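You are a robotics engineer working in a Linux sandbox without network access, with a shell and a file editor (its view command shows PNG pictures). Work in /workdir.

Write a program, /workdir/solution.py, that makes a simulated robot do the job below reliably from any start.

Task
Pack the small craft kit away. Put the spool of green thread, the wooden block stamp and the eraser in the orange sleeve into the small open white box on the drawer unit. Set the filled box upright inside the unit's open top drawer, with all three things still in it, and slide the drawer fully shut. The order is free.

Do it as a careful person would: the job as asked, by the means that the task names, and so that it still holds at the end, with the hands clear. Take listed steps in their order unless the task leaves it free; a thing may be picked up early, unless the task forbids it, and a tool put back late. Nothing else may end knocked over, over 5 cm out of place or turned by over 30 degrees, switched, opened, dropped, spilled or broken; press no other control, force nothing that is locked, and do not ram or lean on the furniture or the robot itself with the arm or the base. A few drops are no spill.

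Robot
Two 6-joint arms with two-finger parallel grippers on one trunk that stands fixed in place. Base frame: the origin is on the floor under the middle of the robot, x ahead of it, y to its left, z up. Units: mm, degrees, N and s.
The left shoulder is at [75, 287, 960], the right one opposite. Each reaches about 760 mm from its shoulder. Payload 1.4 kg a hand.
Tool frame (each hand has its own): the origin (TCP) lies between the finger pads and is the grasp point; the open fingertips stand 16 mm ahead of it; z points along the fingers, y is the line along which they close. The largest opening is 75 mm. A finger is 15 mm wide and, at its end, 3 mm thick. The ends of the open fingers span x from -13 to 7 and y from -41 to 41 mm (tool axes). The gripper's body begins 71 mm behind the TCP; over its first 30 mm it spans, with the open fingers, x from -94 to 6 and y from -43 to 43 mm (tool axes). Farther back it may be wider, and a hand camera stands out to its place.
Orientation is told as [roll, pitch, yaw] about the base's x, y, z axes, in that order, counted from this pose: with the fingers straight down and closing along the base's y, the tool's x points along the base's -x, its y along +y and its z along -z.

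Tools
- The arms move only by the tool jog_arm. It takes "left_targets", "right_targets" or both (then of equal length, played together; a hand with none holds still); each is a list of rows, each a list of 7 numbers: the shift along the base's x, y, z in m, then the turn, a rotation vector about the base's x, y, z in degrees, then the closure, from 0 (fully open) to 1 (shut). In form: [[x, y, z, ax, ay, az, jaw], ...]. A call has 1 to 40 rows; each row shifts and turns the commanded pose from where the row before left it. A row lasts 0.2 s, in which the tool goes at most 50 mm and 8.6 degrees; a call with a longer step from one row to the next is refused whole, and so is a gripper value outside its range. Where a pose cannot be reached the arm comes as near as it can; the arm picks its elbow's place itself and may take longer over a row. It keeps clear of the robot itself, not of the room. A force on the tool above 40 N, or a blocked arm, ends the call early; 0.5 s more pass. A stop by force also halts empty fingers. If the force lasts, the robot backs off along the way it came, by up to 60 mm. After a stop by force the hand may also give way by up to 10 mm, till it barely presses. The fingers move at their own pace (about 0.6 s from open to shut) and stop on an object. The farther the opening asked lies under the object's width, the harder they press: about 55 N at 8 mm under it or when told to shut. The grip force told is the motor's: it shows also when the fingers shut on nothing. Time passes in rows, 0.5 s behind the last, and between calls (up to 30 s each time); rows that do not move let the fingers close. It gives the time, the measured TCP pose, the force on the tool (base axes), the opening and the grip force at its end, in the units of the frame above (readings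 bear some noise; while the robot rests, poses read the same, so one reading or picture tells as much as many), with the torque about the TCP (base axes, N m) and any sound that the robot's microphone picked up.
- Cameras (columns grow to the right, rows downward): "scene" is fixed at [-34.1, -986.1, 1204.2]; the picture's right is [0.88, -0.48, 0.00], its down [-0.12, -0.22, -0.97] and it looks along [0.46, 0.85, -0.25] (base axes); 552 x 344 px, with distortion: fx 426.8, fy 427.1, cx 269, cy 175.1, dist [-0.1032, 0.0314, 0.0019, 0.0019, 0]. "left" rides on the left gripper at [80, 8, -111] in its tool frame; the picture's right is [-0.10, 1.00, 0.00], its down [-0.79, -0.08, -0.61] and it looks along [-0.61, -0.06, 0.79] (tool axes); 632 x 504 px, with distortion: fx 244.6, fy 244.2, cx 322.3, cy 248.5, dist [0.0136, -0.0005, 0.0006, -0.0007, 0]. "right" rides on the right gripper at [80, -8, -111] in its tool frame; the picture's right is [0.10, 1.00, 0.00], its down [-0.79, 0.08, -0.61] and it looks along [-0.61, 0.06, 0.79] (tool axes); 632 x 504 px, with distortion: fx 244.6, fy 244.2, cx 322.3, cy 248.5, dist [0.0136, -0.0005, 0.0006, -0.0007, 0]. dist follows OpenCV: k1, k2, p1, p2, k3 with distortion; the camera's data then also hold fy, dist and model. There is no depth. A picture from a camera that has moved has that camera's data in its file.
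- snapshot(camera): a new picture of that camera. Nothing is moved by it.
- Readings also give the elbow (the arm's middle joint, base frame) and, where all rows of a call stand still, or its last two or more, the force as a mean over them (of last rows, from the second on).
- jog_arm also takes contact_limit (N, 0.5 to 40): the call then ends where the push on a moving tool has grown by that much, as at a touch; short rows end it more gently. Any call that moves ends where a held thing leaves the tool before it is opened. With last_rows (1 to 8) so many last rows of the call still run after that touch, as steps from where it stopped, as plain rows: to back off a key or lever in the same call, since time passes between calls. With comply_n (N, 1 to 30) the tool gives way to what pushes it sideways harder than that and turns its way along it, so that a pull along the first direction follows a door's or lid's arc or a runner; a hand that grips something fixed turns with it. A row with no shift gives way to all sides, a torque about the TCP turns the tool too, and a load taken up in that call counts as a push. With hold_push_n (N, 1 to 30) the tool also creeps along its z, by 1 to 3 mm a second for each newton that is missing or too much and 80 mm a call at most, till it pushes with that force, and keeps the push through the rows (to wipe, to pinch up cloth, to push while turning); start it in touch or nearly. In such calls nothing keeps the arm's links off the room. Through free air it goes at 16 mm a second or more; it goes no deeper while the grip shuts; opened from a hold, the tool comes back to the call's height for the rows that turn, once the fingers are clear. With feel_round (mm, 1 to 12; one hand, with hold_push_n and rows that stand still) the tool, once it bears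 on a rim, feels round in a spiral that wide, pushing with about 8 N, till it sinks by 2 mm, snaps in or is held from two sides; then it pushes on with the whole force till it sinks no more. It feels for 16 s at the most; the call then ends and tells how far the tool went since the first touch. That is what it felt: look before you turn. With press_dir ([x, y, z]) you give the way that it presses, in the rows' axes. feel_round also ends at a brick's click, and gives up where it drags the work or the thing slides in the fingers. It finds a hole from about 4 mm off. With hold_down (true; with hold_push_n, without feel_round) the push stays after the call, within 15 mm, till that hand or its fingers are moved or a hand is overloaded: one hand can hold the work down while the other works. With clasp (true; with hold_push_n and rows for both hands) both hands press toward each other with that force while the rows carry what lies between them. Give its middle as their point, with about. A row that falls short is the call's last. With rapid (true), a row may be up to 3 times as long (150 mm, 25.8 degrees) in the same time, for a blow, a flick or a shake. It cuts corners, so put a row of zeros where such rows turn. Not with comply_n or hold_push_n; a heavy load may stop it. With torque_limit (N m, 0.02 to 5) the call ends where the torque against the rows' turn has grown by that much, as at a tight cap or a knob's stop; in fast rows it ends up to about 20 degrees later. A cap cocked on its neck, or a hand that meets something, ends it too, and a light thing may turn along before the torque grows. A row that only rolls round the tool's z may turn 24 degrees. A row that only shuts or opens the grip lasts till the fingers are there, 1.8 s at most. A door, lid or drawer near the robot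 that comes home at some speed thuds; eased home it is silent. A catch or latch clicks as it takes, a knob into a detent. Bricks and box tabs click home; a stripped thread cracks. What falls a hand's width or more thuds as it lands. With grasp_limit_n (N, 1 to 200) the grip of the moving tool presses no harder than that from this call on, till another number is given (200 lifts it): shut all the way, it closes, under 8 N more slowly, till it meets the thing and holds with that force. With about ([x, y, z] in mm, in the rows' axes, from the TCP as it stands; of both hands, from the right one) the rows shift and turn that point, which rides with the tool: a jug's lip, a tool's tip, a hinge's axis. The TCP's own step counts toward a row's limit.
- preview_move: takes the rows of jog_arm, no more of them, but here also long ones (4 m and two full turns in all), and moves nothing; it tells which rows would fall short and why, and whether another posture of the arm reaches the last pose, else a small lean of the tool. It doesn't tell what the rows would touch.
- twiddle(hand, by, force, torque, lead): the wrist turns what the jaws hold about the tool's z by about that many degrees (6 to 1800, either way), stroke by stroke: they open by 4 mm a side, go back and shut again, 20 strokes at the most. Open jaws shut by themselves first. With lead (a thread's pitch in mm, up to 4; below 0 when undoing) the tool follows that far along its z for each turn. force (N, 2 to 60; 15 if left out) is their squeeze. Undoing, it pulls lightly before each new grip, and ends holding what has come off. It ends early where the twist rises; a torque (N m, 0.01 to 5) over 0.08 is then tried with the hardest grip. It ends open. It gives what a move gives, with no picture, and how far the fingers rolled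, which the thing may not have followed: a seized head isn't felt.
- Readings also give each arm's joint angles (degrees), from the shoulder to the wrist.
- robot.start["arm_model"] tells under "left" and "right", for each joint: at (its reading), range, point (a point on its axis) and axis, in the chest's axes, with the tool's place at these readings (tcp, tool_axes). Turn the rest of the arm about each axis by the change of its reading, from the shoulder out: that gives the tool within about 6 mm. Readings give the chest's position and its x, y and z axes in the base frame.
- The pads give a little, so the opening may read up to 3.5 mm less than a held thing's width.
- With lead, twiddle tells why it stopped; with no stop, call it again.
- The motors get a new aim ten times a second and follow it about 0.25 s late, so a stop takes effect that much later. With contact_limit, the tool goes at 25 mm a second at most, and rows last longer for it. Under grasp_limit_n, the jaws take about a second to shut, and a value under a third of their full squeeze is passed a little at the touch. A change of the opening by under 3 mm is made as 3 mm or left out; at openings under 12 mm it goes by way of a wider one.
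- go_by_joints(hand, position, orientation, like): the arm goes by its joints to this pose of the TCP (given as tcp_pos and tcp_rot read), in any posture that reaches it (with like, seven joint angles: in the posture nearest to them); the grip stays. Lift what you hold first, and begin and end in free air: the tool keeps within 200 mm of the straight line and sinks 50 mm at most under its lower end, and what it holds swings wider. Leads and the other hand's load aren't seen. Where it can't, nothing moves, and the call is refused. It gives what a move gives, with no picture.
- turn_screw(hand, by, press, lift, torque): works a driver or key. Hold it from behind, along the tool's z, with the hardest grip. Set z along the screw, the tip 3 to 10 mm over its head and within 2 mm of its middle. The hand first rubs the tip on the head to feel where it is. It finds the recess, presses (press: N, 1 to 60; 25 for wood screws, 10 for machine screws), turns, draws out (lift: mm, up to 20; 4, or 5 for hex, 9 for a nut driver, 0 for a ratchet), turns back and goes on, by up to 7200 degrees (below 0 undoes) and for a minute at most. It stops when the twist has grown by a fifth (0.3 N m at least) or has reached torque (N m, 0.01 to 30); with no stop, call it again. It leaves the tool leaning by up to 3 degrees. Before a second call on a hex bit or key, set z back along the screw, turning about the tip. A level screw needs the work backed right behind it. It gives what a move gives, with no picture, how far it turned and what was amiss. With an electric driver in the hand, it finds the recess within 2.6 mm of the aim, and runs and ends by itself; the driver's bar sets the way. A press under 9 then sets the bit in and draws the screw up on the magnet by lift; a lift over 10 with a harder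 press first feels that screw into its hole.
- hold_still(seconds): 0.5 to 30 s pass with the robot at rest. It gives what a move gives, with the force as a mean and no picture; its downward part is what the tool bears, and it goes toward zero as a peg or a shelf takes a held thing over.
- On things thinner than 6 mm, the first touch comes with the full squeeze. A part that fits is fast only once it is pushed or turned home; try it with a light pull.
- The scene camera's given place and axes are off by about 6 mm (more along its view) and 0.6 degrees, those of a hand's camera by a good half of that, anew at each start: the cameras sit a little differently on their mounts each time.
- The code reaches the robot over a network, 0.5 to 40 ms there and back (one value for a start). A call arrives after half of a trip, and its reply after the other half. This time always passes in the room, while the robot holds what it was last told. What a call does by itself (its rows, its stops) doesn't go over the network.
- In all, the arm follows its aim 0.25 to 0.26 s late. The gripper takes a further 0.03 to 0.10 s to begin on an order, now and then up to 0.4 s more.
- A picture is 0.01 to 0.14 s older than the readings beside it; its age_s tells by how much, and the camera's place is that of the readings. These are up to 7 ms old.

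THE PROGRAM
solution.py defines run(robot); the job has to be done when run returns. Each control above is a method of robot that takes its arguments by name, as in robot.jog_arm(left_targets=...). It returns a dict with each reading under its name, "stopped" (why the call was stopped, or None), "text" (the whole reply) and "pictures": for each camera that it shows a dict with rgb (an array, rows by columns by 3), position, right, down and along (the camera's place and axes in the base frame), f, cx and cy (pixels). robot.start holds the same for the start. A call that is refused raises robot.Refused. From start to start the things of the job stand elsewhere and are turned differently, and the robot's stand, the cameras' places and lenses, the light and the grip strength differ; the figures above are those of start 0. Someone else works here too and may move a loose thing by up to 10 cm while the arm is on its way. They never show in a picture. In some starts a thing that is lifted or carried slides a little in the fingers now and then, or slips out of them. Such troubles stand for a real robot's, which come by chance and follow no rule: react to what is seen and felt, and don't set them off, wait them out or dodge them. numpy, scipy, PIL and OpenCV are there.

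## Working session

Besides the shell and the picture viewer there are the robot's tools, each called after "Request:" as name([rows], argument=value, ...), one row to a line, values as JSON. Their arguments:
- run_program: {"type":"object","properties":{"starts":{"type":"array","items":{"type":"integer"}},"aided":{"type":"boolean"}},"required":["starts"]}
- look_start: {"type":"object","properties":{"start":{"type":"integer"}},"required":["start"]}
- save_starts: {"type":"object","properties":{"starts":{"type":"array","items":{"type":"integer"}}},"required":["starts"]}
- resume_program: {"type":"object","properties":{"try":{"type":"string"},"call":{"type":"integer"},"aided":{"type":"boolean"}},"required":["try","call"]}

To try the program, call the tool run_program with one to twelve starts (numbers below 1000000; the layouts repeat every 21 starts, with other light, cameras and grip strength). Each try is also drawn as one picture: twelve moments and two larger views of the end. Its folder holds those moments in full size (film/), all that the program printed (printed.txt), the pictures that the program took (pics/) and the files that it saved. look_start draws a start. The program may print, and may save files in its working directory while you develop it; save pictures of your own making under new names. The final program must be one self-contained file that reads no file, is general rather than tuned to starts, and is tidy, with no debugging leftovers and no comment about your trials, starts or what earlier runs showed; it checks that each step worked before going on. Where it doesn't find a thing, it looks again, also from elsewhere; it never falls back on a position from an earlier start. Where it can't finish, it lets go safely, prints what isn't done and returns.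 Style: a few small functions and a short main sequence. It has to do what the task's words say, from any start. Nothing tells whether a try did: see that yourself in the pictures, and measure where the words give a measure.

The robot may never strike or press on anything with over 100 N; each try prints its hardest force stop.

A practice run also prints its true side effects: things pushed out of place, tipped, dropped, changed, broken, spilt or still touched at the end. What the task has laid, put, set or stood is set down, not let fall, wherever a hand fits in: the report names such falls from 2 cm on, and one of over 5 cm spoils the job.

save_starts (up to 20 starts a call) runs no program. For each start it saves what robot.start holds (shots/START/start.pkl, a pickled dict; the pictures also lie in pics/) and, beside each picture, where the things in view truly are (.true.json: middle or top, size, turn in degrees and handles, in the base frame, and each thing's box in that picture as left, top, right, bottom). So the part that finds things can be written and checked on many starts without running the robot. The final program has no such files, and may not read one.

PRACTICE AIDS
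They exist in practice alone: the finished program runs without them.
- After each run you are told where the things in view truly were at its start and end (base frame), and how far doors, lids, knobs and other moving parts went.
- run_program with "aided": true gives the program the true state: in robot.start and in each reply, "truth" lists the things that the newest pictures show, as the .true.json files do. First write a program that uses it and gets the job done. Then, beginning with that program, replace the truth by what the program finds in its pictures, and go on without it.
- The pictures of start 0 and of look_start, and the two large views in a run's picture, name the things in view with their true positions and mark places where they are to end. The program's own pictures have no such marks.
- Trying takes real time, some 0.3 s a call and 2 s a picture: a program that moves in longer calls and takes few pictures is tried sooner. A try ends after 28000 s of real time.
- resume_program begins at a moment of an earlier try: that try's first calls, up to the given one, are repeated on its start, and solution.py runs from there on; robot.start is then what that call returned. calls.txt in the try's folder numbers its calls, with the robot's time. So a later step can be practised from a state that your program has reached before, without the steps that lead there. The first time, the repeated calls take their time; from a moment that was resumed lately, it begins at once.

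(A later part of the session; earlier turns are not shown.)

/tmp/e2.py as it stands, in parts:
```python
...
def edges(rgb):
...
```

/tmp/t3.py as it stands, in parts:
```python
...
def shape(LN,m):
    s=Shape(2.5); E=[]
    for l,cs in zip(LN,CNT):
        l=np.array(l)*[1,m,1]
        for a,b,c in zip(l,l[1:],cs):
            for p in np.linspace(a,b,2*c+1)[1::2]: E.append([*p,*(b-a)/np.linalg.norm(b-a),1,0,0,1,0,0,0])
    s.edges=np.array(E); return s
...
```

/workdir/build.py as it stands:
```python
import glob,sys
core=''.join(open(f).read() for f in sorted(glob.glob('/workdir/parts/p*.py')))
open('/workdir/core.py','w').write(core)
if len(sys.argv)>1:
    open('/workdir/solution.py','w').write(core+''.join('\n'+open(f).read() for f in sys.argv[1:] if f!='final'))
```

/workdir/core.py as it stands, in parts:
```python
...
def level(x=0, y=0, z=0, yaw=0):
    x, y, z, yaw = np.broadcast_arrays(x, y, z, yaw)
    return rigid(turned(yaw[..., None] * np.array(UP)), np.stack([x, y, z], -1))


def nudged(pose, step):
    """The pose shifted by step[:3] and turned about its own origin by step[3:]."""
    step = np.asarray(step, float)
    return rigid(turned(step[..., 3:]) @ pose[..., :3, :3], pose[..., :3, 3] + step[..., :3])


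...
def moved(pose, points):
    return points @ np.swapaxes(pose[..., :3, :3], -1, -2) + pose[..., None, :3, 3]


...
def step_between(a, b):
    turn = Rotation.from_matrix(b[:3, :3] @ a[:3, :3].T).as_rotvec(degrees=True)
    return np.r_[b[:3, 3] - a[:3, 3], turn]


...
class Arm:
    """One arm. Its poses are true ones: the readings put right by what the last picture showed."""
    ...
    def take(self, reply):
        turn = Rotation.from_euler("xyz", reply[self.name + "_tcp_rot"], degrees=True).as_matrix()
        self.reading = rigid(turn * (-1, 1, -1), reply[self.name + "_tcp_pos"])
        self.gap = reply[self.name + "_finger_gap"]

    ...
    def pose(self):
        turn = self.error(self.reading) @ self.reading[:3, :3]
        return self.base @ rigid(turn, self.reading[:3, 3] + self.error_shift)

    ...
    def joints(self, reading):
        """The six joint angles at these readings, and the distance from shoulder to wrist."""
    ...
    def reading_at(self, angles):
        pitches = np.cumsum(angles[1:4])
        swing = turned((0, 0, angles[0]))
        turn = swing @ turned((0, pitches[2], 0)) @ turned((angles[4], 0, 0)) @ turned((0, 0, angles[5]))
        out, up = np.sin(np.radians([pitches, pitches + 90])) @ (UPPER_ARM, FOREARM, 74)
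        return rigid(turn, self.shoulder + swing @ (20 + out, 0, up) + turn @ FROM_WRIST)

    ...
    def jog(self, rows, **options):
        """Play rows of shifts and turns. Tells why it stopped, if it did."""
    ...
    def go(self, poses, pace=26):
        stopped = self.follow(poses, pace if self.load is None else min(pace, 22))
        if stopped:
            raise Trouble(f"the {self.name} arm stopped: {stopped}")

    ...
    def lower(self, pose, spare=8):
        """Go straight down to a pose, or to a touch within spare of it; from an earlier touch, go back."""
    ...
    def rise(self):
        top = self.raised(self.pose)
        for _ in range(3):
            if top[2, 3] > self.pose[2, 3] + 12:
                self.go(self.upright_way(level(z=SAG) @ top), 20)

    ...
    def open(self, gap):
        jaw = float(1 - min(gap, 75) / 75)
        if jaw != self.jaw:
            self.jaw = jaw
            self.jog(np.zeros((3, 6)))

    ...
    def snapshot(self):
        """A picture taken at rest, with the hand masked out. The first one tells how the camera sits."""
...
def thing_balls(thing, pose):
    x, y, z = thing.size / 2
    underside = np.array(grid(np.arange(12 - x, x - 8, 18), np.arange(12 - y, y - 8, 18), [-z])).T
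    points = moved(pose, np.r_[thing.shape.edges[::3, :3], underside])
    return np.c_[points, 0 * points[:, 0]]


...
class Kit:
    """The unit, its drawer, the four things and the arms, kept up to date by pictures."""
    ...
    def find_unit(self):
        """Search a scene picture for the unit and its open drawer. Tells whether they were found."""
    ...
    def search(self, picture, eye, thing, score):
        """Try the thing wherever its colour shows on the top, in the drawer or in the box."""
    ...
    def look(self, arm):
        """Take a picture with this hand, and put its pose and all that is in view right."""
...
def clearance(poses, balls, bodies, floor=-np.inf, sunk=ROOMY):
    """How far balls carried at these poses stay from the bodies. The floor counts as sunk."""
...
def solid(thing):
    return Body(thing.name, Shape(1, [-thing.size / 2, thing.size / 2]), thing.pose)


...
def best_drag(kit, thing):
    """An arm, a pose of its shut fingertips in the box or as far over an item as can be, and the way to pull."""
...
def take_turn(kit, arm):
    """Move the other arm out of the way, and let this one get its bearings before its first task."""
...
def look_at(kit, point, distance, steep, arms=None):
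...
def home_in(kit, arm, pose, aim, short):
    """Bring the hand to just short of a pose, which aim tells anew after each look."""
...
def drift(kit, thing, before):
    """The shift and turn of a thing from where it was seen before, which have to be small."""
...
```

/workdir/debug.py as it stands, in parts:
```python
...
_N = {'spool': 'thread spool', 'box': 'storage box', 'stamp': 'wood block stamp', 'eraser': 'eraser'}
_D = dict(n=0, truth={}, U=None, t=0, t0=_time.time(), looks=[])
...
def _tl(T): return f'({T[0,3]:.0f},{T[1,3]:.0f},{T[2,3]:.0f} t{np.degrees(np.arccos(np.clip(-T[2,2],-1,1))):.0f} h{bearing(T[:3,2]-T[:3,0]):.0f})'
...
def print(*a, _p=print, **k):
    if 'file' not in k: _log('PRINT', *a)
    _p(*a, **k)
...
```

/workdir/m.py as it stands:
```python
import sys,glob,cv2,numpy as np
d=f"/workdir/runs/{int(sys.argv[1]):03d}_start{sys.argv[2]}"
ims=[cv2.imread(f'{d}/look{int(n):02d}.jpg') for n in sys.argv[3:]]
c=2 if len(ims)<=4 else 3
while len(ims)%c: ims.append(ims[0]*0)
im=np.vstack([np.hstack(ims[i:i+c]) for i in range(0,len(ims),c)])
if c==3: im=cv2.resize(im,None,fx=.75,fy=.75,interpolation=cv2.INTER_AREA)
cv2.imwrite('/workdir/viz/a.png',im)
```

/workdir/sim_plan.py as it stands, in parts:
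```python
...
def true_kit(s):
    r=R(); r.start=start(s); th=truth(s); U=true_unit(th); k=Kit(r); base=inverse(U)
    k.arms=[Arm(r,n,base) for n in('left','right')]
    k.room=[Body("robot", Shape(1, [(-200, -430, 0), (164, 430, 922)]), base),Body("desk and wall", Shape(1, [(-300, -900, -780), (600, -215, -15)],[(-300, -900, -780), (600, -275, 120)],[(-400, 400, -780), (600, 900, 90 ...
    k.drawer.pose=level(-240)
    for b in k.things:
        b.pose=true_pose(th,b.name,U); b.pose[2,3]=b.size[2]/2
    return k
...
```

```bash
cd /workdir && python - <<'E'
import re
for l in open('runs/028_start238/log.txt'):
    l=re.sub('  +',' ',l)
    if 'LOOK' in l:
        m=re.search(r'LOOK (\d+) . (\([^)]*\)).*?(sta.*?) era',l); print(m.group(1),m.group(2),m.group(3))
    elif 'lower' in l or 'DRAG' in l or 'PRINT' in l: print(l[12:].strip()[:100])
E

```

```text
1 (-56,95,201 t46 h-27) sta+[6 10 10](192,-126,13 y156)e(0,1,0 y-0)
2 (-138,76,77 t20 h-31) sta+[8 9 10](192,-126,13 y155)e(0,1,0 y-1)
DRAG stamp
3 (-43,-61,217 t41 h24) sta+[8 10 10](192,-128,13 y155)e(0,-1,0 y-1)
4 (165,-132,91 t72 h-46) sta+[8 10 10](194,-128,13 y156)e(2,-1,0 y-0)
lower to (176,-128,74 t73 h-45) left [ 6.2 0.5 -1.4 -0.3 0.3 0.2]
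lower to (176,-128,49 t73 h-45) left [10.2 1. 1.7 -0.2 -0. -0.1]
5 (166,-129,47 t73 h-45) sta+[8 10 9](194,-128,13 y156)e(2,-1,0 y-0)
lower to (177,-128,35 t73 h-45) left [11.3 1.9 -0.8 -0.2 0. 0. ]
6 (45,-155,128 t50 h11) sta+[8 10 10](193,-128,14 y156)e(1,-1,0 y-0)
DRAG stamp
7 (160,-131,91 t72 h-46) sta+[8 10 10](194,-128,14 y156)e(2,-1,0 y0)
lower to (168,-130,74 t73 h-46) left [ 0.8 1.2 6.7 0.2 -0.8 0.4]
lower to (168,-130,49 t73 h-46) left [ 0.2 -1.5 -2.6 -0.2 0.6 0.1]
8 (167,-129,52 t74 h-45) sta+[8 10 10](194,-128,14 y156)e(2,-1,0 y-0)
lower to (168,-130,35 t73 h-46) left [ 1.5 1.2 1.3 -0.1 0. -0.1]
9 (46,-155,124 t50 h11) sta+[8 10 10](192,-128,14 y155)e(0,-1,0 y-1)
DRAG stamp
10 (162,-130,90 t72 h-46) sta+[8 10 10](193,-128,14 y156)e(1,-1,0 y-0)
lower to (170,-129,74 t73 h-46) left [ 0.6 -1.1 1.3 0.1 -0.1 -0.1]
lower to (170,-129,49 t73 h-46) left [ 1.9 0.4 -2.5 -0. -0.1 0.1]
11 (167,-129,50 t73 h-46) sta+[8 10 10](194,-128,14 y155)e(2,-1,0 y-1)
lower to (171,-130,35 t73 h-46) left [ 4.5 2. 0. -0.1 0.4 0. ]
12 (46,-156,128 t50 h10) sta+[8 10 10](193,-128,14 y156)e(1,-1,0 y-0)
DRAG stamp
13 (163,-130,89 t73 h-46) sta+[9 10 10](193,-128,14 y156)e(1,-1,0 y-0)
lower to (170,-130,74 t73 h-46) left [ 0.1 -0.2 -3. -0.3 0.4 -0.2]
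lower to (170,-130,49 t73 h-46) left [ 0.9 0.7 0.4 0.1 -0.2 0.2]
14 (168,-129,46 t73 h-46) sta+[8 10 9](194,-128,14 y155)e(2,-1,0 y-1)
lower to (171,-130,35 t73 h-46) left [ 6.8 2.3 -0.6 0.1 -0.1 0. ]
15 (46,-156,128 t50 h11) sta+[7 10 10](192,-128,13 y155)e(0,-1,0 y-1)
DRAG stamp
16 (163,-131,86 t72 h-46) sta+[8 9 10](193,-128,13 y156)e(1,-1,0 y-0)
lower to (170,-129,74 t73 h-46) left [ 0.8 -2.2 0.7 -0.2 0.1 -0.4]
lower to (170,-129,49 t73 h-46) left [ 3.9 2.6 -0.3 0.2 -0.4 0.1]
17 (166,-130,49 t73 h-46) sta+[8 10 10](194,-128,13 y156)e(2,-1,0 y-0)
lower to (170,-129,35 t73 h-46) left [ 5.5 -0.3 1.6 -0.2 0.2 -0.1]
18 (48,-157,128 t50 h11) sta+[8 10 10](192,-128,14 y155)e(1,-1,0 y0)
DRAG stamp
19 (162,-132,86 t72 h-46) sta+[8 10 10](193,-128,14 y156)e(2,-1,0 y1)
lower to (170,-130,74 t73 h-46) left [ 2.4 2.9 13.3 0.3 -0.7 0.3]
lower to (170,-130,49 t73 h-46) left [ 2.9 0.4 7.8 0. -0.8 -0.1]
20 (164,-129,42 t73 h-45) sta+[8 9 9](193,-128,14 y156)e(2,-1,0 y1)
lower to (170,-130,35 t73 h-46) left [ 6.2 -2.2 0.2 -0.1 -0.1 -0.4]
21 (46,-157,124 t50 h11) sta+[8 10 10](192,-128,14 y155)e(1,-1,0 y0)
DRAG stamp
22 (164,-132,92 t73 h-46) sta+[9 9 10](193,-128,14 y156)e(2,-1,0 y1)
lower to (170,-130,74 t73 h-46) left [ 3. -1.4 8.2 -0.1 -0.7 0.2]
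lower to (170,-130,49 t73 h-46) left [ 1.6 -0.6 1.6 0.3 -0.2 0.3]
23 (167,-130,48 t73 h-46) sta+[8 10 9](194,-127,14 y155)e(3,-0,0 y0)
lower to (170,-129,35 t73 h-46) left [ 5.9 1.6 0.4 -0.3 -0.2 -0. ]
24 (48,-154,127 t50 h11) sta+[8 10 10](191,-128,14 y156)e(0,0,1 y-0)
DRAG stamp
25 (161,-133,89 t73 h-46) sta+[8 10 10](192,-128,14 y156)e(1,0,1 y0)
lower to (169,-130,74 t73 h-46) left [ 0.1 0.1 1.6 -0.1 -0.6 -0.2]
lower to (169,-130,49 t73 h-46) left [ 1.1 -1.9 -2.5 0. 0.4 0. ]
26 (167,-128,51 t73 h-46) sta+[8 10 10](193,-128,14 y155)e(2,0,1 y-1)
lower to (170,-129,35 t73 h-46) left [ 4.8 -0.2 2.2 -0.1 -0. 0. ]
27 (44,-154,124 t50 h11) sta+[8 10 10](191,-128,14 y156)e(1,0,1 y-0)
DRAG stamp
28 (161,-131,92 t72 h-46) sta+[8 9 10](192,-128,14 y156)e(2,-0,1 y-0)
lower to (169,-130,74 t73 h-46) left [ 0. -0. 1. -0.1 -0.3 -0.1]
lower to (169,-130,49 t73 h-46) left [ 1.7 -0.8 0.1 0.1 -0.3 0.3]
29 (166,-130,49 t73 h-46) sta+[8 10 10](193,-128,14 y155)e(3,-0,1 y-1)
lower to (169,-130,35 t73 h-46) left [ 4.3 1.3 0.4 -0.1 0.1 -0.4]
30 (43,-155,126 t50 h11) sta+[8 10 10](191,-128,13 y155)e(1,-0,0 y-1)
DRAG stamp
31 (162,-133,91 t73 h-46) sta+[8 10 10](192,-128,13 y156)e(2,-0,0 y-0)
lower to (169,-130,74 t73 h-46) left [ 0.3 -0. 1. -0.2 0. -0.2]
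lower to (169,-130,49 t73 h-46) left [ 3.5 0.5 8.1 0.2 -0.9 0.5]
32 (168,-130,47 t73 h-45) sta+[8 10 9](193,-129,13 y155)e(3,-1,0 y-1)
lower to (170,-130,35 t73 h-46) left [ 5.8 -0.4 2.1 -0. -0. 0. ]
33 (45,-158,127 t50 h11) sta+[8 10 10](191,-128,14 y155)e(1,-0,1 y-1)
DRAG stamp
34 (162,-132,91 t72 h-46) sta+[9 9 10](192,-128,14 y156)e(2,-0,1 y-0)
lower to (169,-130,74 t73 h-46) left [ 1.6 -1.6 2.8 0.1 -0.3 -0.1]
lower to (169,-130,49 t73 h-46) left [-0.6 1.9 -2.6 -0.3 0.3 0.3]
35 (169,-131,51 t73 h-46) sta+[8 10 10](193,-129,14 y155)e(3,-1,1 y-1)
lower to (170,-131,35 t73 h-46) left [ 3.6 1.1 3.2 0.3 -0.6 0.1]
36 (47,-158,128 t50 h11) sta+[8 10 10](191,-128,14 y155)e(1,-0,1 y-0)
DRAG stamp
37 (159,-131,89 t72 h-46) sta+[9 9 10](192,-129,14 y156)e(2,-1,1 y1)
lower to (169,-130,74 t73 h-46) left [ 1.5 -0.9 8.2 0.2 -0.8 -0.2]
lower to (169,-130,49 t73 h-46) left [ 3.7 -1.9 4.4 0. -0.4 -0.3]
38 (168,-130,46 t73 h-46) sta+[8 10 9](193,-129,14 y155)e(3,-1,1 y0)
lower to (170,-130,35 t73 h-46) left [ 4.5 -0.9 3.3 -0.1 0.6 -0.1]
39 (44,-158,125 t50 h10) sta+[8 10 10](191,-128,13 y155)e(1,-0,0 y-1)
DRAG stamp
40 (160,-132,89 t72 h-46) sta+[9 10 10](192,-128,13 y156)e(2,-0,0 y-0)
lower to (169,-130,74 t73 h-46) left [ 0.2 -0.4 3.3 -0.1 -0. -0.2]
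lower to (169,-130,49 t73 h-46) left [ 1.5 -0.2 4.8 0.2 -0.4 0.3]
41 (166,-130,43 t73 h-46) sta+[8 10 9](192,-129,13 y156)e(2,-1,0 y-0)
lower to (169,-130,35 t73 h-46) left [ 4.4 0.2 -2.9 -0.3 1.1 -0. ]
42 (44,-157,127 t50 h11) sta+[8 10 10](190,-128,13 y155)e(0,-0,0 y-1)
DRAG stamp
43 (161,-132,92 t73 h-46) sta+[9 9 10](191,-129,13 y156)e(1,-1,0 y-0)
lower to (168,-130,74 t73 h-46) left [ 1.1 0. 4.8 0. -0.6 0.1]
lower to (168,-130,49 t73 h-46) left [ 1.2 -0.4 4.6 0.4 -0.5 0.2]
44 (166,-130,46 t73 h-46) sta+[7 10 9](192,-128,13 y155)e(2,0,0 y-1)
lower to (169,-130,35 t73 h-46) left [ 3.9 1.1 0.4 0. 0. -0.1]
45 (42,-154,124 t50 h11) sta+[8 10 10](190,-129,14 y156)e(0,-1,1 y-0)
DRAG stamp
46 (165,-132,96 t73 h-46) sta+[8 9 10](191,-129,14 y156)e(1,-1,1 y0)
lower to (171,-130,74 t73 h-46) left [ 0.6 -2.4 0.4 0.1 -0.1 -0.2]
lower to (171,-130,49 t73 h-46) left [ 3. 0.1 0.5 -0.2 0.2 0.1]
47 (168,-131,48 t73 h-45) sta+[8 10 9](192,-130,14 y155)e(2,-2,1 y-1)
lower to (172,-131,35 t73 h-46) left [ 5.1 0.9 -0.3 0.2 -0.1 -0.1]
48 (43,-159,128 t50 h11) sta+[8 10 10](190,-129,14 y156)e(1,-1,0 y-0)
DRAG stamp
49 (162,-131,87 t72 h-46) sta+[8 9 10](190,-129,14 y156)e(1,-1,0 y0)
lower to (170,-130,74 t73 h-46) left [ 1.1 -0.8 -2.8 -0.1 0.2 -0.1]
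lower to (170,-130,49 t73 h-46) left [ 4. -1.4 -2.1 -0.1 0.4 -0. ]
50 (166,-130,49 t73 h-46) sta+[8 10 10](191,-130,14 y155)e(2,-2,0 y-1)
lower to (171,-131,35 t73 h-46) left [ 7.2 0.2 2.5 0.2 -0.4 0.1]
51 (43,-156,126 t50 h11) sta+[8 10 10](189,-129,14 y156)e(1,-0,0 y0)
DRAG stamp
52 (163,-134,90 t72 h-46) sta+[8 10 10](190,-129,14 y156)e(2,-0,0 y0)
lower to (170,-131,74 t73 h-46) left [ 0.4 -1. 7.5 0.3 -0.9 -0. ]
lower to (170,-131,49 t73 h-46) left [ 2.9 1.2 6.9 0.2 -0.7 -0.1]
53 (167,-131,46 t73 h-46) sta+[8 10 9](191,-130,14 y155)e(3,-1,0 y-1)
lower to (170,-131,35 t73 h-46) left [3.8 1.7 0.3 0.1 0.3 0.3]
54 (44,-159,128 t50 h11) sta+[8 9 10](188,-130,14 y156)e(1,-1,0 y0)
DRAG stamp
55 (162,-133,91 t73 h-46) sta+[8 9 10](189,-130,14 y156)e(2,-1,0 y0)
lower to (168,-131,74 t73 h-46) left [ 1. -0.9 3.4 0.2 -0. -0. ]
lower to (168,-131,49 t73 h-46) left [ 0.3 1. 1.4 0.1 -0.8 0.2]
56 (168,-131,48 t73 h-46) sta+[8 10 10](189,-130,14 y155)e(2,-1,0 y-1)
lower to (169,-131,35 t73 h-46) left [ 3.4 0.5 2.8 -0. 0. -0.1]
57 (40,-157,126 t50 h11) sta+[8 10 10](187,-129,14 y156)e(1,-1,0 y-0)
DRAG stamp
58 (160,-132,91 t72 h-46) sta+[8 10 10](188,-129,14 y156)e(2,-1,0 y0)
lower to (170,-130,74 t73 h-46) left [ 2.2 3.2 3.6 0.3 -0.6 0.5]
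lower to (170,-130,49 t73 h-46) left [ 4.4 3. 2.1 0.5 -0.3 0.5]
59 (167,-130,50 t73 h-45) sta+[8 10 10](188,-129,14 y155)e(2,-1,0 y-1)
lower to (171,-130,35 t73 h-46) left [ 6.5 2.8 2.4 0.2 -0.5 -0. ]
60 (40,-157,124 t50 h11) sta+[8 10 10](186,-130,13 y157)e(1,-1,0 y-0)
DRAG stamp
61 (162,-130,90 t72 h-47) sta+[8 10 10](186,-130,13 y157)e(1,-1,0 y-0)
lower to (169,-130,74 t73 h-46) left [ 1.3 -0.6 7.8 0. -0.8 -0.1]
lower to (169,-130,49 t73 h-46) left [ 2.8 1.6 4.4 0.2 -0.8 0.1]
62 (168,-130,48 t73 h-45) sta+[7 10 10](187,-129,13 y156)e(2,-0,0 y-1)
lower to (169,-130,35 t73 h-46) left [ 3.2 3.3 -1.6 -0.1 0. 0.2]
63 (37,-155,124 t50 h11) sta+[8 10 10](185,-130,14 y157)e(1,-1,0 y0)
DRAG stamp
64 (161,-133,88 t73 h-46) sta+[8 10 10](185,-130,14 y157)e(1,-1,0 y0)
lower to (168,-130,74 t73 h-46) left [-0. -3.2 0.4 0. -0.2 -0.5]
lower to (168,-130,49 t73 h-46) left [ 0.7 1. 3.3 0.1 -0.1 -0.2]
65 (168,-131,44 t73 h-45) sta+[7 9 9](186,-130,14 y156)e(2,-1,0 y-1)
lower to (169,-131,35 t73 h-46) left [ 3.2 -1.4 3.7 -0.3 0.1 -0.2]
66 (40,-158,129 t50 h11) sta+[9 10 10](183,-130,14 y158)e(1,-1,0 y-0)
DRAG stamp
67 (160,-130,94 t73 h-46) sta+[8 10 10](184,-130,14 y158)e(2,-1,0 y-0)
lower to (169,-130,74 t73 h-46) left [ 2.1 0.2 8.1 0. -0.5 0.1]
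lower to (169,-130,49 t73 h-46) left [ 0.2 -1.1 -20.7 0. -0.3 0.3]
PRINT Starting afresh: something is in the right hand's way
68 (-148,30,76 t21 h36) sta+[8 9 10](184,-131,14 y157)e(2,-2,0 y-1)
DRAG stamp
69 (163,-139,96 t73 h-46) sta+[8 10 10](185,-130,14 y158)e(3,-1,0 y-0)
lower to (171,-130,74 t73 h-46) left [-0.7 2.4 0.3 0. -0.1 0.3]
lower to (171,-130,49 t73 h-46) left [ 2.1 -1.7 -0.3 0. 0.1 0. ]
70 (168,-128,49 t73 h-46) sta+[8 10 10](186,-129,14 y157)e(4,-0,0 y-1)
lower to (171,-129,35 t73 h-46) left [ 5.4 1.5 -0.3 -0.2 0.4 -0.2]
71 (36,-155,127 t50 h11) sta+[8 10 10](179,-130,14 y158)e(1,-1,1 y-0)
DRAG stamp
72 (160,-131,88 t72 h-47) sta+[8 10 10](180,-130,14 y158)e(2,-1,1 y-0)
lower to (168,-129,74 t73 h-45) left [ 0.8 -0.1 5.8 0.3 -0.7 -0.1]
lower to (168,-129,49 t73 h-45) left [ 2.7 1.4 4.7 0.1 -0.3 0.4]
73 (167,-128,46 t73 h-45) sta+[7 9 9](180,-131,14 y158)e(2,-2,1 y-0)
lower to (169,-130,35 t73 h-45) left [ 2.6 -1.3 -1.7 -0.3 0.2 -0.4]
74 (42,-158,135 t46 h11) sta+[9 10 10](175,-130,14 y158)e(0,0,0 y-0)
DRAG stamp
75 (163,-129,93 t72 h-46) sta+[8 10 10](177,-130,14 y158)e(2,-0,0 y-0)
lower to (171,-129,74 t73 h-45) left [ 1.9 -0.2 4.8 0.1 -0.6 -0.2]
lower to (171,-129,49 t73 h-45) left [ 4.3 1.2 -0.5 -0.4 0.5 -0. ]
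76 (165,-128,49 t74 h-45) sta+[7 9 10](179,-132,14 y158)e(4,-2,0 y0)
lower to (173,-131,35 t73 h-45) left [10.3 1.5 8.9 0.4 -1.2 0.3]
77 (42,-159,134 t45 h11) sta+[9 10 10](169,-130,13 y158)e(1,-0,0 y-1)
DRAG stamp
78 (162,-129,88 t72 h-46) sta+[8 9 10](170,-131,13 y158)e(2,-1,0 y-1)
lower to (170,-128,74 t73 h-45) left [ -3.1 -0.8 -25.9 -0.4 1.6 -0.1]
PRINT Starting afresh: something is in the right hand's way
PRINT Stopped: too many attempts
PRINT Not done: the filled box is not in the drawer; the drawer is not shut
```

```bash
cd /workdir && cat > jd.py <<'E'
import pickle,numpy as np,sys
from core import *
np.set_printoptions(precision=2,suppress=True,linewidth=220)
class R: pass
def load(d):
    out=[]
    with open(d+'/jogs.pkl','rb') as f:
        while True:
            try: out.append(pickle.load(f))
            except EOFError: return out
def jac(arm,q):
    T=arm.reading_at(q); return np.array([step_between(T,arm.reading_at(q+.01*e))/.01 for e in np.eye(6)]).T   # mm/deg, deg/deg
def track(d,name):
    L=load(d); r=R(); r.start=L[0][3]; arm=Arm(r,name,np.eye(4)); cmd=arm.reading.copy(); out=[]
    for n,k,kw,rep in L[1:]:
        arm.take(rep); rows=kw.get(name+'_targets')
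        if k=='jog_arm' and rows is None: continue
        if rows is not None:
            for row in rows: cmd=nudged(cmd,np.r_[np.array(row[:3])*1000,row[3:6]])
        if rep.get('stopped') and rows is not None: cmd=arm.reading.copy()
        q,Ln=arm.joints(arm.reading); qc,Lc=arm.joints(cmd); J=jac(arm,q)
        tau=(J[:3].T@np.array(rep[name+'_contact_force'])/1000*57.296+J[3:].T@np.array(rep[name+'_ft_torque']))
        out.append(dict(n=n,k=k,q=q,qc=qc,L=Ln,Lc=Lc,tau=tau,pos=arm.reading[:3,3].copy(),cmd=cmd.copy(),reading=arm.reading.copy(),rows=rows,qr=rep[name+'_joint angles'],stopped=rep.get('stopped'),gap=arm.gap))
    return arm,out
if __name__=='__main__':
    arm,o=track(sys.argv[1],sys.argv[2]); last=None
    for e in o:
        if int(sys.argv[3])<=e['n']<=int(sys.argv[4]): print(e['n'],e['k'][:3],e['pos'].round(0),'L%.0f Lc%.0f'%(e['L'],e['Lc']),'dq',(e['q']-last)[1:4].round(1),'lag',(e['qc']-e['q'])[1:4],'tau',e['tau'][1:4])
        last=e['q']
E
python jd.py runs/028_start238 right 20 66
```

```text
20 hol [ 806. -152.  818.] L511 Lc513 dq [ 0.1 -0.3  0.2] lag [ 3.51 -2.25 -1.47] tau [-1.5  -0.65 -0.27]
22 jog [ 806. -153.  807.] L512 Lc514 dq [ 2.  -1.5 -0.4] lag [ 3.82 -3.22 -1.32] tau [-1.99 -0.62 -0.22]
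23 jog [ 754. -163.  793.] L462 Lc463 dq [-15.9  38.9 -23.7] lag [ 1.06 -0.55 -1.41] tau [1.14 0.07 0.29]
24 jog [ 754. -164.  871.] L453 Lc452 dq [-11.6   4.1   7.3] lag [ 0.37  0.67 -1.09] tau [ 1.46 -0.07  0.16]
25 jog [ 753. -164.  869.] L453 Lc452 dq [-0.1  0.   0.9] lag [ 0.51  0.66 -2.03] tau [1.39 0.17 0.24]
26 jog [ 679. -180.  900.] L480 Lc478 dq [-11.1 -14.   47.9] lag [-0.09  1.12 -1.65] tau [-0.34 -1.81 -1.63]
27 hol [ 679. -180.  899.] L480 Lc478 dq [ 0.1 -0.1  0.2] lag [-0.17  1.25 -1.8 ] tau [-0.64 -1.76 -1.46]
29 jog [ 679. -180.  900.] L478 Lc478 dq [-0.5  1.1 -1.1] lag [ 0.35  0.12 -0.72] tau [-0.48 -1.55 -1.3 ]
30 jog [ 800. -153.  862.] L502 Lc503 dq [ 26.5 -17.3 -30.8] lag [ 2.69 -0.86 -2.64] tau [-1.26  0.62  0.46]
31 hol [ 800. -153.  862.] L502 Lc503 dq [ 0.  -0.1  0.1] lag [ 2.69 -0.76 -2.74] tau [-1.2   0.01  0.11]
33 jog [ 808. -153.  860.] L509 Lc509 dq [ 4.6 -7.8  2.5] lag [ 2.26 -0.21 -2.12] tau [-0.76 -0.16  0.05]
34 jog [ 807. -149.  850.] L509 Lc510 dq [ 1.4 -0.2 -1.7] lag [ 2.79 -0.72 -2.18] tau [-1.22 -0.71 -0.27]
35 jog [ 806. -153.  838.] L510 Lc510 dq [ 0.9 -0.4  1.1] lag [ 2.25  0.13 -2.21] tau [-0.96  0.36  0.31]
36 jog [ 807. -152.  846.] L510 Lc509 dq [-0.3 -0.1 -0.7] lag [ 0.41  0.93 -3.01] tau [2.02 0.66 0.23]
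37 jog [ 806. -150.  823.] L511 Lc512 dq [ 3.6 -1.9 -2.2] lag [ 2.95 -1.89 -1.24] tau [-1.47 -0.48 -0.19]
38 hol [ 806. -150.  823.] L511 Lc512 dq [-0.  0.  0.] lag [ 2.99 -1.93 -1.24] tau [-0.41 -0.08  0.01]
40 jog [ 807. -153.  819.] L512 Lc513 dq [ 1.3 -2.5  2. ] lag [ 2.65 -1.33 -1.01] tau [-1.32 -0.49 -0.2 ]
41 jog [ 804. -150.  811.] L510 Lc513 dq [-0.6  3.3 -3.1] lag [ 4.62 -3.9  -0.45] tau [-0.73 -0.23 -0.06]
42 jog [ 806. -153.  805.] L513 Lc515 dq [ 3.  -4.9  2. ] lag [ 4.06 -3.57 -0.01] tau [-0.44 -0.57 -0.28]
43 jog [ 743. -166.  792.] L452 Lc454 dq [-19.3  45.6 -26.6] lag [ 1.45 -0.97 -1.23] tau [1.78 0.19 0.5 ]
44 jog [ 745. -166.  871.] L445 Lc443 dq [-11.7   3.3   8.6] lag [ 0.7   0.87 -1.87] tau [1.57 0.02 0.18]
45 jog [ 744. -166.  870.] L444 Lc443 dq [-0.   0.1 -0. ] lag [ 0.71  0.72 -1.84] tau [1.62 0.2  0.28]
46 jog [ 679. -180.  896.] L478 Lc476 dq [ -9.  -17.1  48.6] lag [-0.24  1.23 -1.44] tau [ 0.02 -1.33 -1.27]
47 hol [ 679. -180.  896.] L478 Lc476 dq [-0.   0.1 -0.1] lag [-0.22  1.11 -1.34] tau [-0.11 -1.34 -1.25]
49 jog [ 679. -181.  896.] L478 Lc476 dq [ 0.  -0.1  0.1] lag [-0.24  1.21 -1.45] tau [-0.03 -1.03 -0.98]
50 jog [ 802. -153.  861.] L504 Lc504 dq [ 27.2 -19.5 -29.6] lag [ 1.78  0.4  -2.89] tau [-0.09  0.83  0.57]
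51 hol [ 802. -152.  861.] L504 Lc504 dq [-0.1  0.1 -0. ] lag [ 1.84  0.3  -2.85] tau [-0.38  0.23  0.23]
53 jog [ 808. -152.  847.] L512 Lc511 dq [  6.3 -10.5   5.2] lag [ 0.25  2.12 -4.13] tau [-0.37  0.17  0.26]
54 jog [ 812. -152.  863.] L512 Lc510 dq [-0.6 -0.1 -1.9] lag [-1.76  3.75 -4.48] tau [2.06 1.02 0.41]
55 jog [ 809. -151.  859.] L509 Lc510 dq [-1.5  4.5 -3.5] lag [ 2.64 -0.44 -1.89] tau [-0.72  0.25  0.19]
56 jog [ 809. -150.  844.] L512 Lc513 dq [ 2.9 -3.8  2.3] lag [ 2.85 -1.61 -0.86] tau [ 0.75 -0.01 -0.08]
57 jog [ 808. -152.  822.] L512 Lc514 dq [ 2.8 -0.8 -2. ] lag [ 3.61 -2.53 -1.44] tau [-0.14 -0.3  -0.12]
58 hol [ 807. -152.  822.] L512 Lc514 dq [0.  0.1 0. ] lag [ 3.59 -2.59 -1.47] tau [-1.07 -0.49 -0.16]
60 jog [ 808. -153.  823.] L512 Lc513 dq [-0.4  0.9 -0.9] lag [ 3.38 -2.35 -1.16] tau [-1.73 -0.9  -0.38]
61 jog [ 807. -155.  806.] L513 Lc514 dq [ 2.8 -1.8 -1.1] lag [ 3.75 -2.99 -0.46] tau [-0.51 -0.25 -0.07]
62 jog [ 746. -167.  792.] L455 Lc457 dq [-18.2  43.2 -24.6] lag [ 1.41 -0.94 -1.08] tau [0.97 0.32 0.25]
63 jog [ 748. -168.  867.] L448 Lc446 dq [-11.4   3.3   8.5] lag [ 0.31  0.89 -1.56] tau [ 1.54 -0.63 -0.01]
64 jog [ 747. -167.  866.] L447 Lc446 dq [-0.1  0.1  0.1] lag [ 0.38  0.74 -1.69] tau [1.27 0.21 0.21]
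65 jog [ 680. -182.  899.] L481 Lc478 dq [ -9.5 -17.1  48.7] lag [-0.43  1.63 -1.8 ] tau [-0.22 -1.22 -1.08]
66 hol [ 680. -181.  899.] L481 Lc478 dq [-0.  0. -0.] lag [-0.4   1.59 -1.78] tau [-0.53 -1.47 -1.23]
```

```bash
cd /workdir && cat > /tmp/rr.py <<'E'
import sys; sys.path.insert(0,'/workdir')
from sim_plan import *
R_=np.random.default_rng(0); tot=np.zeros(4)
for s in range(21):
    k=true_kit(s); row=[]
    for i,b in enumerate(k.things):
        rr=[]
        for _ in range(600):
            d=R_.uniform(30,100); a=R_.uniform(0,360)
            p=nudged(b.pose,(d*np.cos(np.radians(a)),d*np.sin(np.radians(a)),0,0,0,0)); pts=moved(p,b.shape.edges[:,:3])
            if pts[:,0].min()>10 and abs(pts[:,1]).max()<195 and clearance(p[None],thing_balls(b,np.eye(4)),[solid(o) for o in k.things if o is not b])[0]>10:
                rr.append(min(np.linalg.norm(p[:2,3]-a_.foot[:2]) for a_ in k.arms))
        rr=np.array(rr); lim=(775,738,740,760)[i]; tot[i]+=(rr>lim).mean()
        row.append('%s %.0f (%.2f %.2f)'%(b.name[:3],min(np.linalg.norm(b.pose[:2,3]-a_.foot[:2]) for a_ in k.arms),(rr>lim).mean(),(rr>lim+30).mean()))
    print(s,*row)
print(tot/21*.2/4)
E
python /tmp/rr.py
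```

```text
0 box 736 (0.34 0.08) sta 558 (0.00 0.00) era 671 (0.10 0.00) spo 666 (0.01 0.00)
1 box 708 (0.06 0.00) sta 584 (0.00 0.00) era 650 (0.04 0.00) spo 647 (0.00 0.00)
2 box 508 (0.00 0.00) sta 497 (0.00 0.00) era 525 (0.00 0.00) spo 681 (0.03 0.00)
3 box 618 (0.00 0.00) sta 697 (0.06 0.00) era 627 (0.00 0.00) spo 770 (0.77 0.56)
4 box 679 (0.00 0.00) sta 569 (0.00 0.00) era 700 (0.36 0.14) spo 661 (0.00 0.00)
5 box 604 (0.00 0.00) sta 583 (0.00 0.00) era 539 (0.00 0.00) spo 483 (0.00 0.00)
6 box 483 (0.00 0.00) sta 566 (0.00 0.00) era 441 (0.00 0.00) spo 658 (0.00 0.00)
7 box 694 (0.09 0.00) sta 691 (0.51 0.23) era 639 (0.00 0.00) spo 679 (0.12 0.00)
8 box 638 (0.00 0.00) sta 509 (0.00 0.00) era 520 (0.00 0.00) spo 681 (0.09 0.00)
9 box 703 (0.07 0.00) sta 508 (0.00 0.00) era 603 (0.00 0.00) spo 617 (0.00 0.00)
10 box 411 (0.00 0.00) sta 567 (0.00 0.00) era 524 (0.00 0.00) spo 688 (0.04 0.00)
11 box 594 (0.00 0.00) sta 591 (0.00 0.00) era 664 (0.07 0.00) spo 724 (0.26 0.07)
12 box 766 (0.72 0.49) sta 567 (0.00 0.00) era 619 (0.00 0.00) spo 741 (0.33 0.17)
13 box 648 (0.00 0.00) sta 543 (0.00 0.00) era 659 (0.07 0.00) spo 696 (0.14 0.01)
14 box 461 (0.00 0.00) sta 506 (0.00 0.00) era 452 (0.00 0.00) spo 625 (0.00 0.00)
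15 box 370 (0.00 0.00) sta 470 (0.00 0.00) era 506 (0.00 0.00) spo 592 (0.00 0.00)
16 box 586 (0.00 0.00) sta 596 (0.00 0.00) era 661 (0.05 0.00) spo 723 (0.23 0.06)
17 box 544 (0.00 0.00) sta 525 (0.00 0.00) era 656 (0.02 0.00) spo 692 (0.08 0.00)
18 box 652 (0.00 0.00) sta 515 (0.00 0.00) era 541 (0.00 0.00) spo 640 (0.00 0.00)
19 box 589 (0.00 0.00) sta 467 (0.00 0.00) era 430 (0.00 0.00) spo 610 (0.00 0.00)
20 box 685 (0.01 0.00) sta 475 (0.00 0.00) era 557 (0.00 0.00) spo 690 (0.11 0.00)
[0.   0.   0.   0.01]
```

```bash
cd /workdir && cat > exp_drag.py <<'E'
LONGEST = 513
ROLLS = (0, 45, -45, 90, -90, 108, -108)
def _run(robot):
    kit = Kit(robot); kit.find_unit(); take_turn(kit, kit.arms[1]); look_at(kit, (190, -128, 14), 260, 35, [kit.arms[1]])
    thing = kit.stamp
    for variant in ('p25', 'p40', 'h4', 'h10', 'p25', 'h10'):
      try:
        plan, before = best_drag(kit, thing), thing.pose
        arm, pose, way = plan
        arm.rise(); arm.open(0)
        pose = home_in(kit, arm, pose, lambda: level(*(drift(kit, thing, before) @ before - before)[:3, 3]) @ pose, 14)
        arm.lower(pose)
        way = way * .6
        if variant[0] == 'p':
            press = float(variant[1:])
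            arm.go([level(z=-press) @ arm.pose], 8)
            pose = arm.pose
            arm.jog(np.tile(np.r_[arm.base[:3, :3].T @ way / 8, 0, 0, 0], (8, 1)))
        else:
            o = dict(hold_push_n=float(variant[1:]), press_dir=[0, 0, -1])
            arm.jog(np.r_[np.zeros((6, 6)), np.tile(np.r_[arm.base[:3, :3].T @ way / 8, 0, 0, 0], (8, 1))], **o)
        arm.rise(); kit.look(arm)
        print('RESULT', variant, _tl(pose), thing.pose[:3, 3], _D['truth'][_N['stamp']]['centre'])
      except Trouble as t: print('T', t)
E
python build.py debug.py exp_drag.py
```

```text
(no output)
```

Request:
resume_program(try="027_start238", call=137, aided=true)

```text
start 238: the program ran to its end; ended at 388 s after 124 calls; force stops 0; side effects: none; picture: runs/029_start238/film.png
truly, at the start (base frame, mm): thread spool middle [734.0, -218.0, 801.0], turned -173.0 degrees; storage box middle [707.0, -48.0, 802.0], turned -6.0 degrees; wood block stamp middle [734.0, -148.0, 793.0], turned 160.0 degrees; eraser middle [683.0, 158.0, 786.0], turned -176.0 degrees; top craft drawer unit drawer inside top [591.0, -30.0, 649.0], turned -90.0 degrees; top craft drawer unit drawer middle [508.0, -30.0, 680.0], slid to 240.0 (shut 0.0, open 335.0); punch plunger middle [509.0, -380.0, 800.0], slid to -0.0 (shut 0.0, open 16.0); punch lever middle [541.0, -380.0, 808.0], turned to -9.0 degrees (shut -9.0, open 2.0); orange card strip middle [525.0, -590.0, 760.0], its own corners [[457.0, -619.0, 760.0], [597.0, -606.0, 760.0], [593.0, -561.0, 760.0], [453.0, -574.0, 760.0]], 100% lying open; circle punch middle [541.0, -380.0, 784.0], turned -90.0 degrees; brown kraft card middle [535.0, -715.0, 760.0], its own corners [[458.0, -764.0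, 760.0], [606.0, -771.0, 760.0], [612.0, -666.0, 760.0], [464.0, -659.0, 760.0]], 100% lying open
truly, at the end (base frame, mm): thread spool middle [505.0, 50.0, 674.0], turned -78.0 degrees; storage box middle [505.0, 17.0, 671.0], turned 90.0 degrees; wood block stamp middle [821.0, -157.0, 793.0], turned 157.0 degrees; top craft drawer unit drawer inside top [591.0, -30.0, 649.0], turned -90.0 degrees; top craft drawer unit drawer middle [508.0, -30.0, 680.0], slid to 240.0 (shut 0.0, open 335.0); punch lever middle [541.0, -380.0, 808.0], turned to -9.0 degrees (shut -9.0, open 2.0); circle punch middle [541.0, -380.0, 784.0], turned -90.0 degrees; second craft drawer unit drawer middle [748.0, -30.0, 557.0], slid to 0.0 (shut 0.0, open 335.0); punch plunger middle [509.0, -380.0, 800.0], slid to -0.0 (shut 0.0, open 16.0); stapler arm middle [1000.0, -471.0, 801.0], turned to -0.0 degrees (shut 0.0, open 9.0); press roller middle [825.0, -535.0, 831.0], turned to 0.0 degrees (shut 0.0, open 360.0); embossing press middle [825.0, -535.0, 819.0], turned -90.0 degrees; press crank middle [699.0, -535.0, 863.0], turned to 0.0 degrees (shut 0.0, open 360.0); stapler middle [1000.0, -470.0, 776.0], turned -86.0 degrees
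truly, parts that move: top craft drawer unit drawer slides from 0 (shut) to 335 (open) mm: 240 at the start, 240 to 240 on the way, 240 at the end; punch plunger slides from 0 (shut) to 16 (open) mm: -0 at the start, -0 to -0 on the way, -0 at the end; punch lever turns from -9 (shut) to 2 (open) degrees: -9 at the start, -9 to -9 on the way, -9 at the end; second craft drawer unit drawer slides from 0 (shut) to 335 (open) mm: 0 at the start, 0 to 0 on the way, 0 at the end; press crank turns from 0 (shut) to 360 (open) degrees: 0 at the start, 0 to 0 on the way, 0 at the end; press roller turns from 0 (shut) to 360 (open) degrees: 0 at the start, 0 to 0 on the way, 0 at the end; stapler arm turns from 0 (shut) to 9 (open) degrees: -0 at the start, -0 to -0 on the way, -0 at the end; third craft drawer unit drawer slides from 0 (shut) to 335 (open) mm: 0 at the start, 0 to 0 on the way, 0 at the end
RESULT p25 (168,-131,29 t76 h-45) [ 193.3 -128.9   13.5] [823.0, -157.0, 793.0]
RESULT p40 (167,-130,24 t76 h-45) [ 192.7 -128.2   13.5] [823.0, -157.0, 793.0]
RESULT h4 (163,-130,35 t73 h-46) [ 192.3 -127.7   13.5] [824.0, -157.0, 793.0]
RESULT h10 (160,-131,35 t73 h-46) [ 191.6 -127.6   13.5] [824.0, -157.0, 793.0]
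RESULT p25 (166,-130,30 t76 h-45) [ 191.3 -127.6   13.5] [824.0, -157.0, 793.0]
RESULT h10 (159,-130,35 t70 h-46) [ 190.5 -127.6   13.5] [821.0, -157.0, 793.0]
```

```bash
cd /workdir && cat > exp_drag.py <<'E'
LONGEST = 513
ROLLS = (0, 45, -45, 90, -90, 108, -108)
def _run(robot):
    kit = Kit(robot); kit.find_unit(); take_turn(kit, kit.arms[1]); look_at(kit, (190, -128, 14), 260, 35, [kit.arms[1]])
    thing = kit.stamp
    plan, before = best_drag(kit, thing), thing.pose
    arm, pose, way = plan
    arm.rise(); arm.open(0)
    pose = home_in(kit, arm, pose, lambda: level(*(drift(kit, thing, before) @ before - before)[:3, 3]) @ pose, 14)
    arm.lower(pose); kit.look(arm)
    arm.go([level(z=-25) @ arm.pose], 8); kit.look(arm)
    robot.snapshot(camera='scene')
    for k in range(4):
        arm.jog(np.tile(np.r_[arm.base[:3, :3].T @ way / 16, 0, 0, 0], (2, 1))); kit.look(arm)
E
python build.py debug.py exp_drag.py
```

```text
(no output)
```

Request:
resume_program(try="027_start238", call=137, aided=true)

```text
start 238: the program ran to its end; ended at 294 s after 45 calls; force stops 0; side effects: none; picture: runs/030_start238/film.png
truly, at the start (base frame, mm): thread spool middle [734.0, -218.0, 801.0], turned -173.0 degrees; storage box middle [707.0, -48.0, 802.0], turned -6.0 degrees; wood block stamp middle [734.0, -148.0, 793.0], turned 160.0 degrees; eraser middle [683.0, 158.0, 786.0], turned -176.0 degrees; top craft drawer unit drawer inside top [591.0, -30.0, 649.0], turned -90.0 degrees; top craft drawer unit drawer middle [508.0, -30.0, 680.0], slid to 240.0 (shut 0.0, open 335.0); punch plunger middle [509.0, -380.0, 800.0], slid to -0.0 (shut 0.0, open 16.0); punch lever middle [541.0, -380.0, 808.0], turned to -9.0 degrees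 (shut -9.0, open 2.0); orange card strip middle [525.0, -590.0, 760.0], its own corners [[457.0, -619.0, 760.0], [597.0, -606.0, 760.0], [593.0, -561.0, 760.0], [453.0, -574.0, 760.0]], 100% lying open; circle punch middle [541.0, -380.0, 784.0], turned -90.0 degrees; brown kraft card middle [535.0, -715.0, 760.0], its own corners [[458.0, -764.0, 760.0], [606.0, -771.0, 760.0], [612.0, -666.0, 760.0], [464.0, -659.0, 760.0]], 100% lying open
truly, at the end (base frame, mm): thread spool middle [505.0, 50.0, 674.0], turned -78.0 degrees; storage box middle [505.0, 17.0, 671.0], turned 90.0 degrees; wood block stamp middle [823.0, -157.0, 793.0], turned 156.0 degrees; eraser middle [667.0, 125.0, 786.0], turned 149.0 degrees; top craft drawer unit drawer inside top [591.0, -30.0, 649.0], turned -90.0 degrees; top craft drawer unit drawer middle [508.0, -30.0, 680.0], slid to 240.0 (shut 0.0, open 335.0); second craft drawer unit drawer middle [748.0, -30.0, 557.0], slid to 0.0 (shut 0.0, open 335.0); circle punch middle [541.0, -380.0, 784.0], turned -90.0 degrees; punch lever middle [541.0, -380.0, 808.0], turned to -9.0 degrees (shut -9.0, open 2.0); punch plunger middle [509.0, -380.0, 800.0], slid to -0.0 (shut 0.0, open 16.0); embossing press middle [825.0, -535.0, 819.0], turned -90.0 degrees; press roller middle [825.0, -535.0, 831.0], turned to 0.0 degrees (shut 0.0, open 360.0); press crank middle [699.0, -535.0, 863.0], turned to 0.0 degrees (shut 0.0, open 360.0); stapler arm middle [1000.0, -471.0, 801.0], turned to -0.0 degrees (shut 0.0, open 9.0); third craft drawer unit drawer middle [748.0, -30.0, 435.0], slid to 0.0 (shut 0.0, open 335.0); stapler middle [1000.0, -470.0, 776.0], turned -86.0 degrees
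truly, parts that move: top craft drawer unit drawer slides from 0 (shut) to 335 (open) mm: 240 at the start, 240 to 240 on the way, 240 at the end; punch plunger slides from 0 (shut) to 16 (open) mm: -0 at the start, -0 to -0 on the way, -0 at the end; punch lever turns from -9 (shut) to 2 (open) degrees: -9 at the start, -9 to -9 on the way, -9 at the end; second craft drawer unit drawer slides from 0 (shut) to 335 (open) mm: 0 at the start, 0 to 0 on the way, 0 at the end; press crank turns from 0 (shut) to 360 (open) degrees: 0 at the start, 0 to 0 on the way, 0 at the end; press roller turns from 0 (shut) to 360 (open) degrees: 0 at the start, 0 to 0 on the way, 0 at the end; stapler arm turns from 0 (shut) to 9 (open) degrees: -0 at the start, -0 to -0 on the way, -0 at the end; third craft drawer unit drawer slides from 0 (shut) to 335 (open) mm: 0 at the start, 0 to 0 on the way, 0 at the end
```

```bash
cd /workdir && sed -e 's/  */ /g; s/box[+-].* sta/sta/; s/ era.*//' runs/030_start238/log.txt | tail -14 | cut -c1-170; python m.py 30 238 4 5 6 7 8 9
```

```text
[ 277| 31] #27 jog r n2 d[ -1.4 2.1 -12.4] r1 -> [ 808.7 -152.7 804.2] F[-0.4 0.1 1.3] gap 0.0 
[ 277| 31] lower to (174,-129,35 t73 h-46) left [ 6.9 1.9 1.7 0.2 -0.3 0.3]
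[ 278| 34] LOOK 5 r (167,-129,34 t73 h-46) corr[-0.4 1.1 1.1 -0. -0.1 -0.1] sta+[8 9 8](194,-127,13 y156)e(3,-0,0 y-0)
[ 281| 36] #30 jog r n4 d[ -6.6 -1.2 -29.1] r0 -> [ 808.6 -151.3 799.8] F[-9. -2.3 6.8] gap 0.0 
[ 282| 38] LOOK 6 r (167,-129,33 t77 h-45) corr[-0.1 0.1 3.3 -0.1 -0.3 -0.1] sta+[8 9 8](194,-127,13 y156)e(2,0,0 y-0)
[ 284| 39] #34 jog r n2 d[-8. -1.6 0. ] r0 -> [ 808.3 -151.2 832.7] F[5.9 1.6 1.6] gap 0.0 
[ 285| 41] LOOK 7 r (159,-131,33 t77 h-46) corr[ -6.8 -0.6 -30.5 -1.2 5. -0.2] sta+[8 9 8](194,-128,13 y156)e(2,-1,0 y0)
[ 287| 43] #37 jog r n2 d[-8. -1.6 0. ] r0 -> [ 794.9 -154.3 801.8] F[-3.1 -0.5 1.6] gap 0.0 
[ 288| 45] LOOK 8 r (153,-131,32 t78 h-45) corr[ 0.4 1.1 3.9 0. -1. -0. ] sta+[7 9 8](194,-129,13 y158)e(2,-2,-1 y2)
[ 290| 46] #40 jog r n2 d[-8. -1.6 0. ] r0 -> [ 787.5 -154.6 802. ] F[5.2 0.3 0.2] gap 0.0 
[ 291| 48] LOOK 9 r (147,-132,32 t78 h-45) corr[ 1. 0.5 0.7 0.1 0.2 -0.1] sta+[7 9 9](191,-128,13 y156)e(-1,-1,0 y-0)
[ 293| 49] #43 jog r n2 d[-8. -1.6 0. ] r0 -> [ 779. -155.7 797.4] F[13.8 0.8 -3. ] gap 0.0 
[ 294| 52] LOOK 10 r (138,-133,27 t77 h-46) corr[ 0.2 -0.5 -0.9 0. 0.2 -0.1] sta+[7 9 9](190,-127,13 y155)e(-2,-0,0 y-1)
[ 294| 52] END
```

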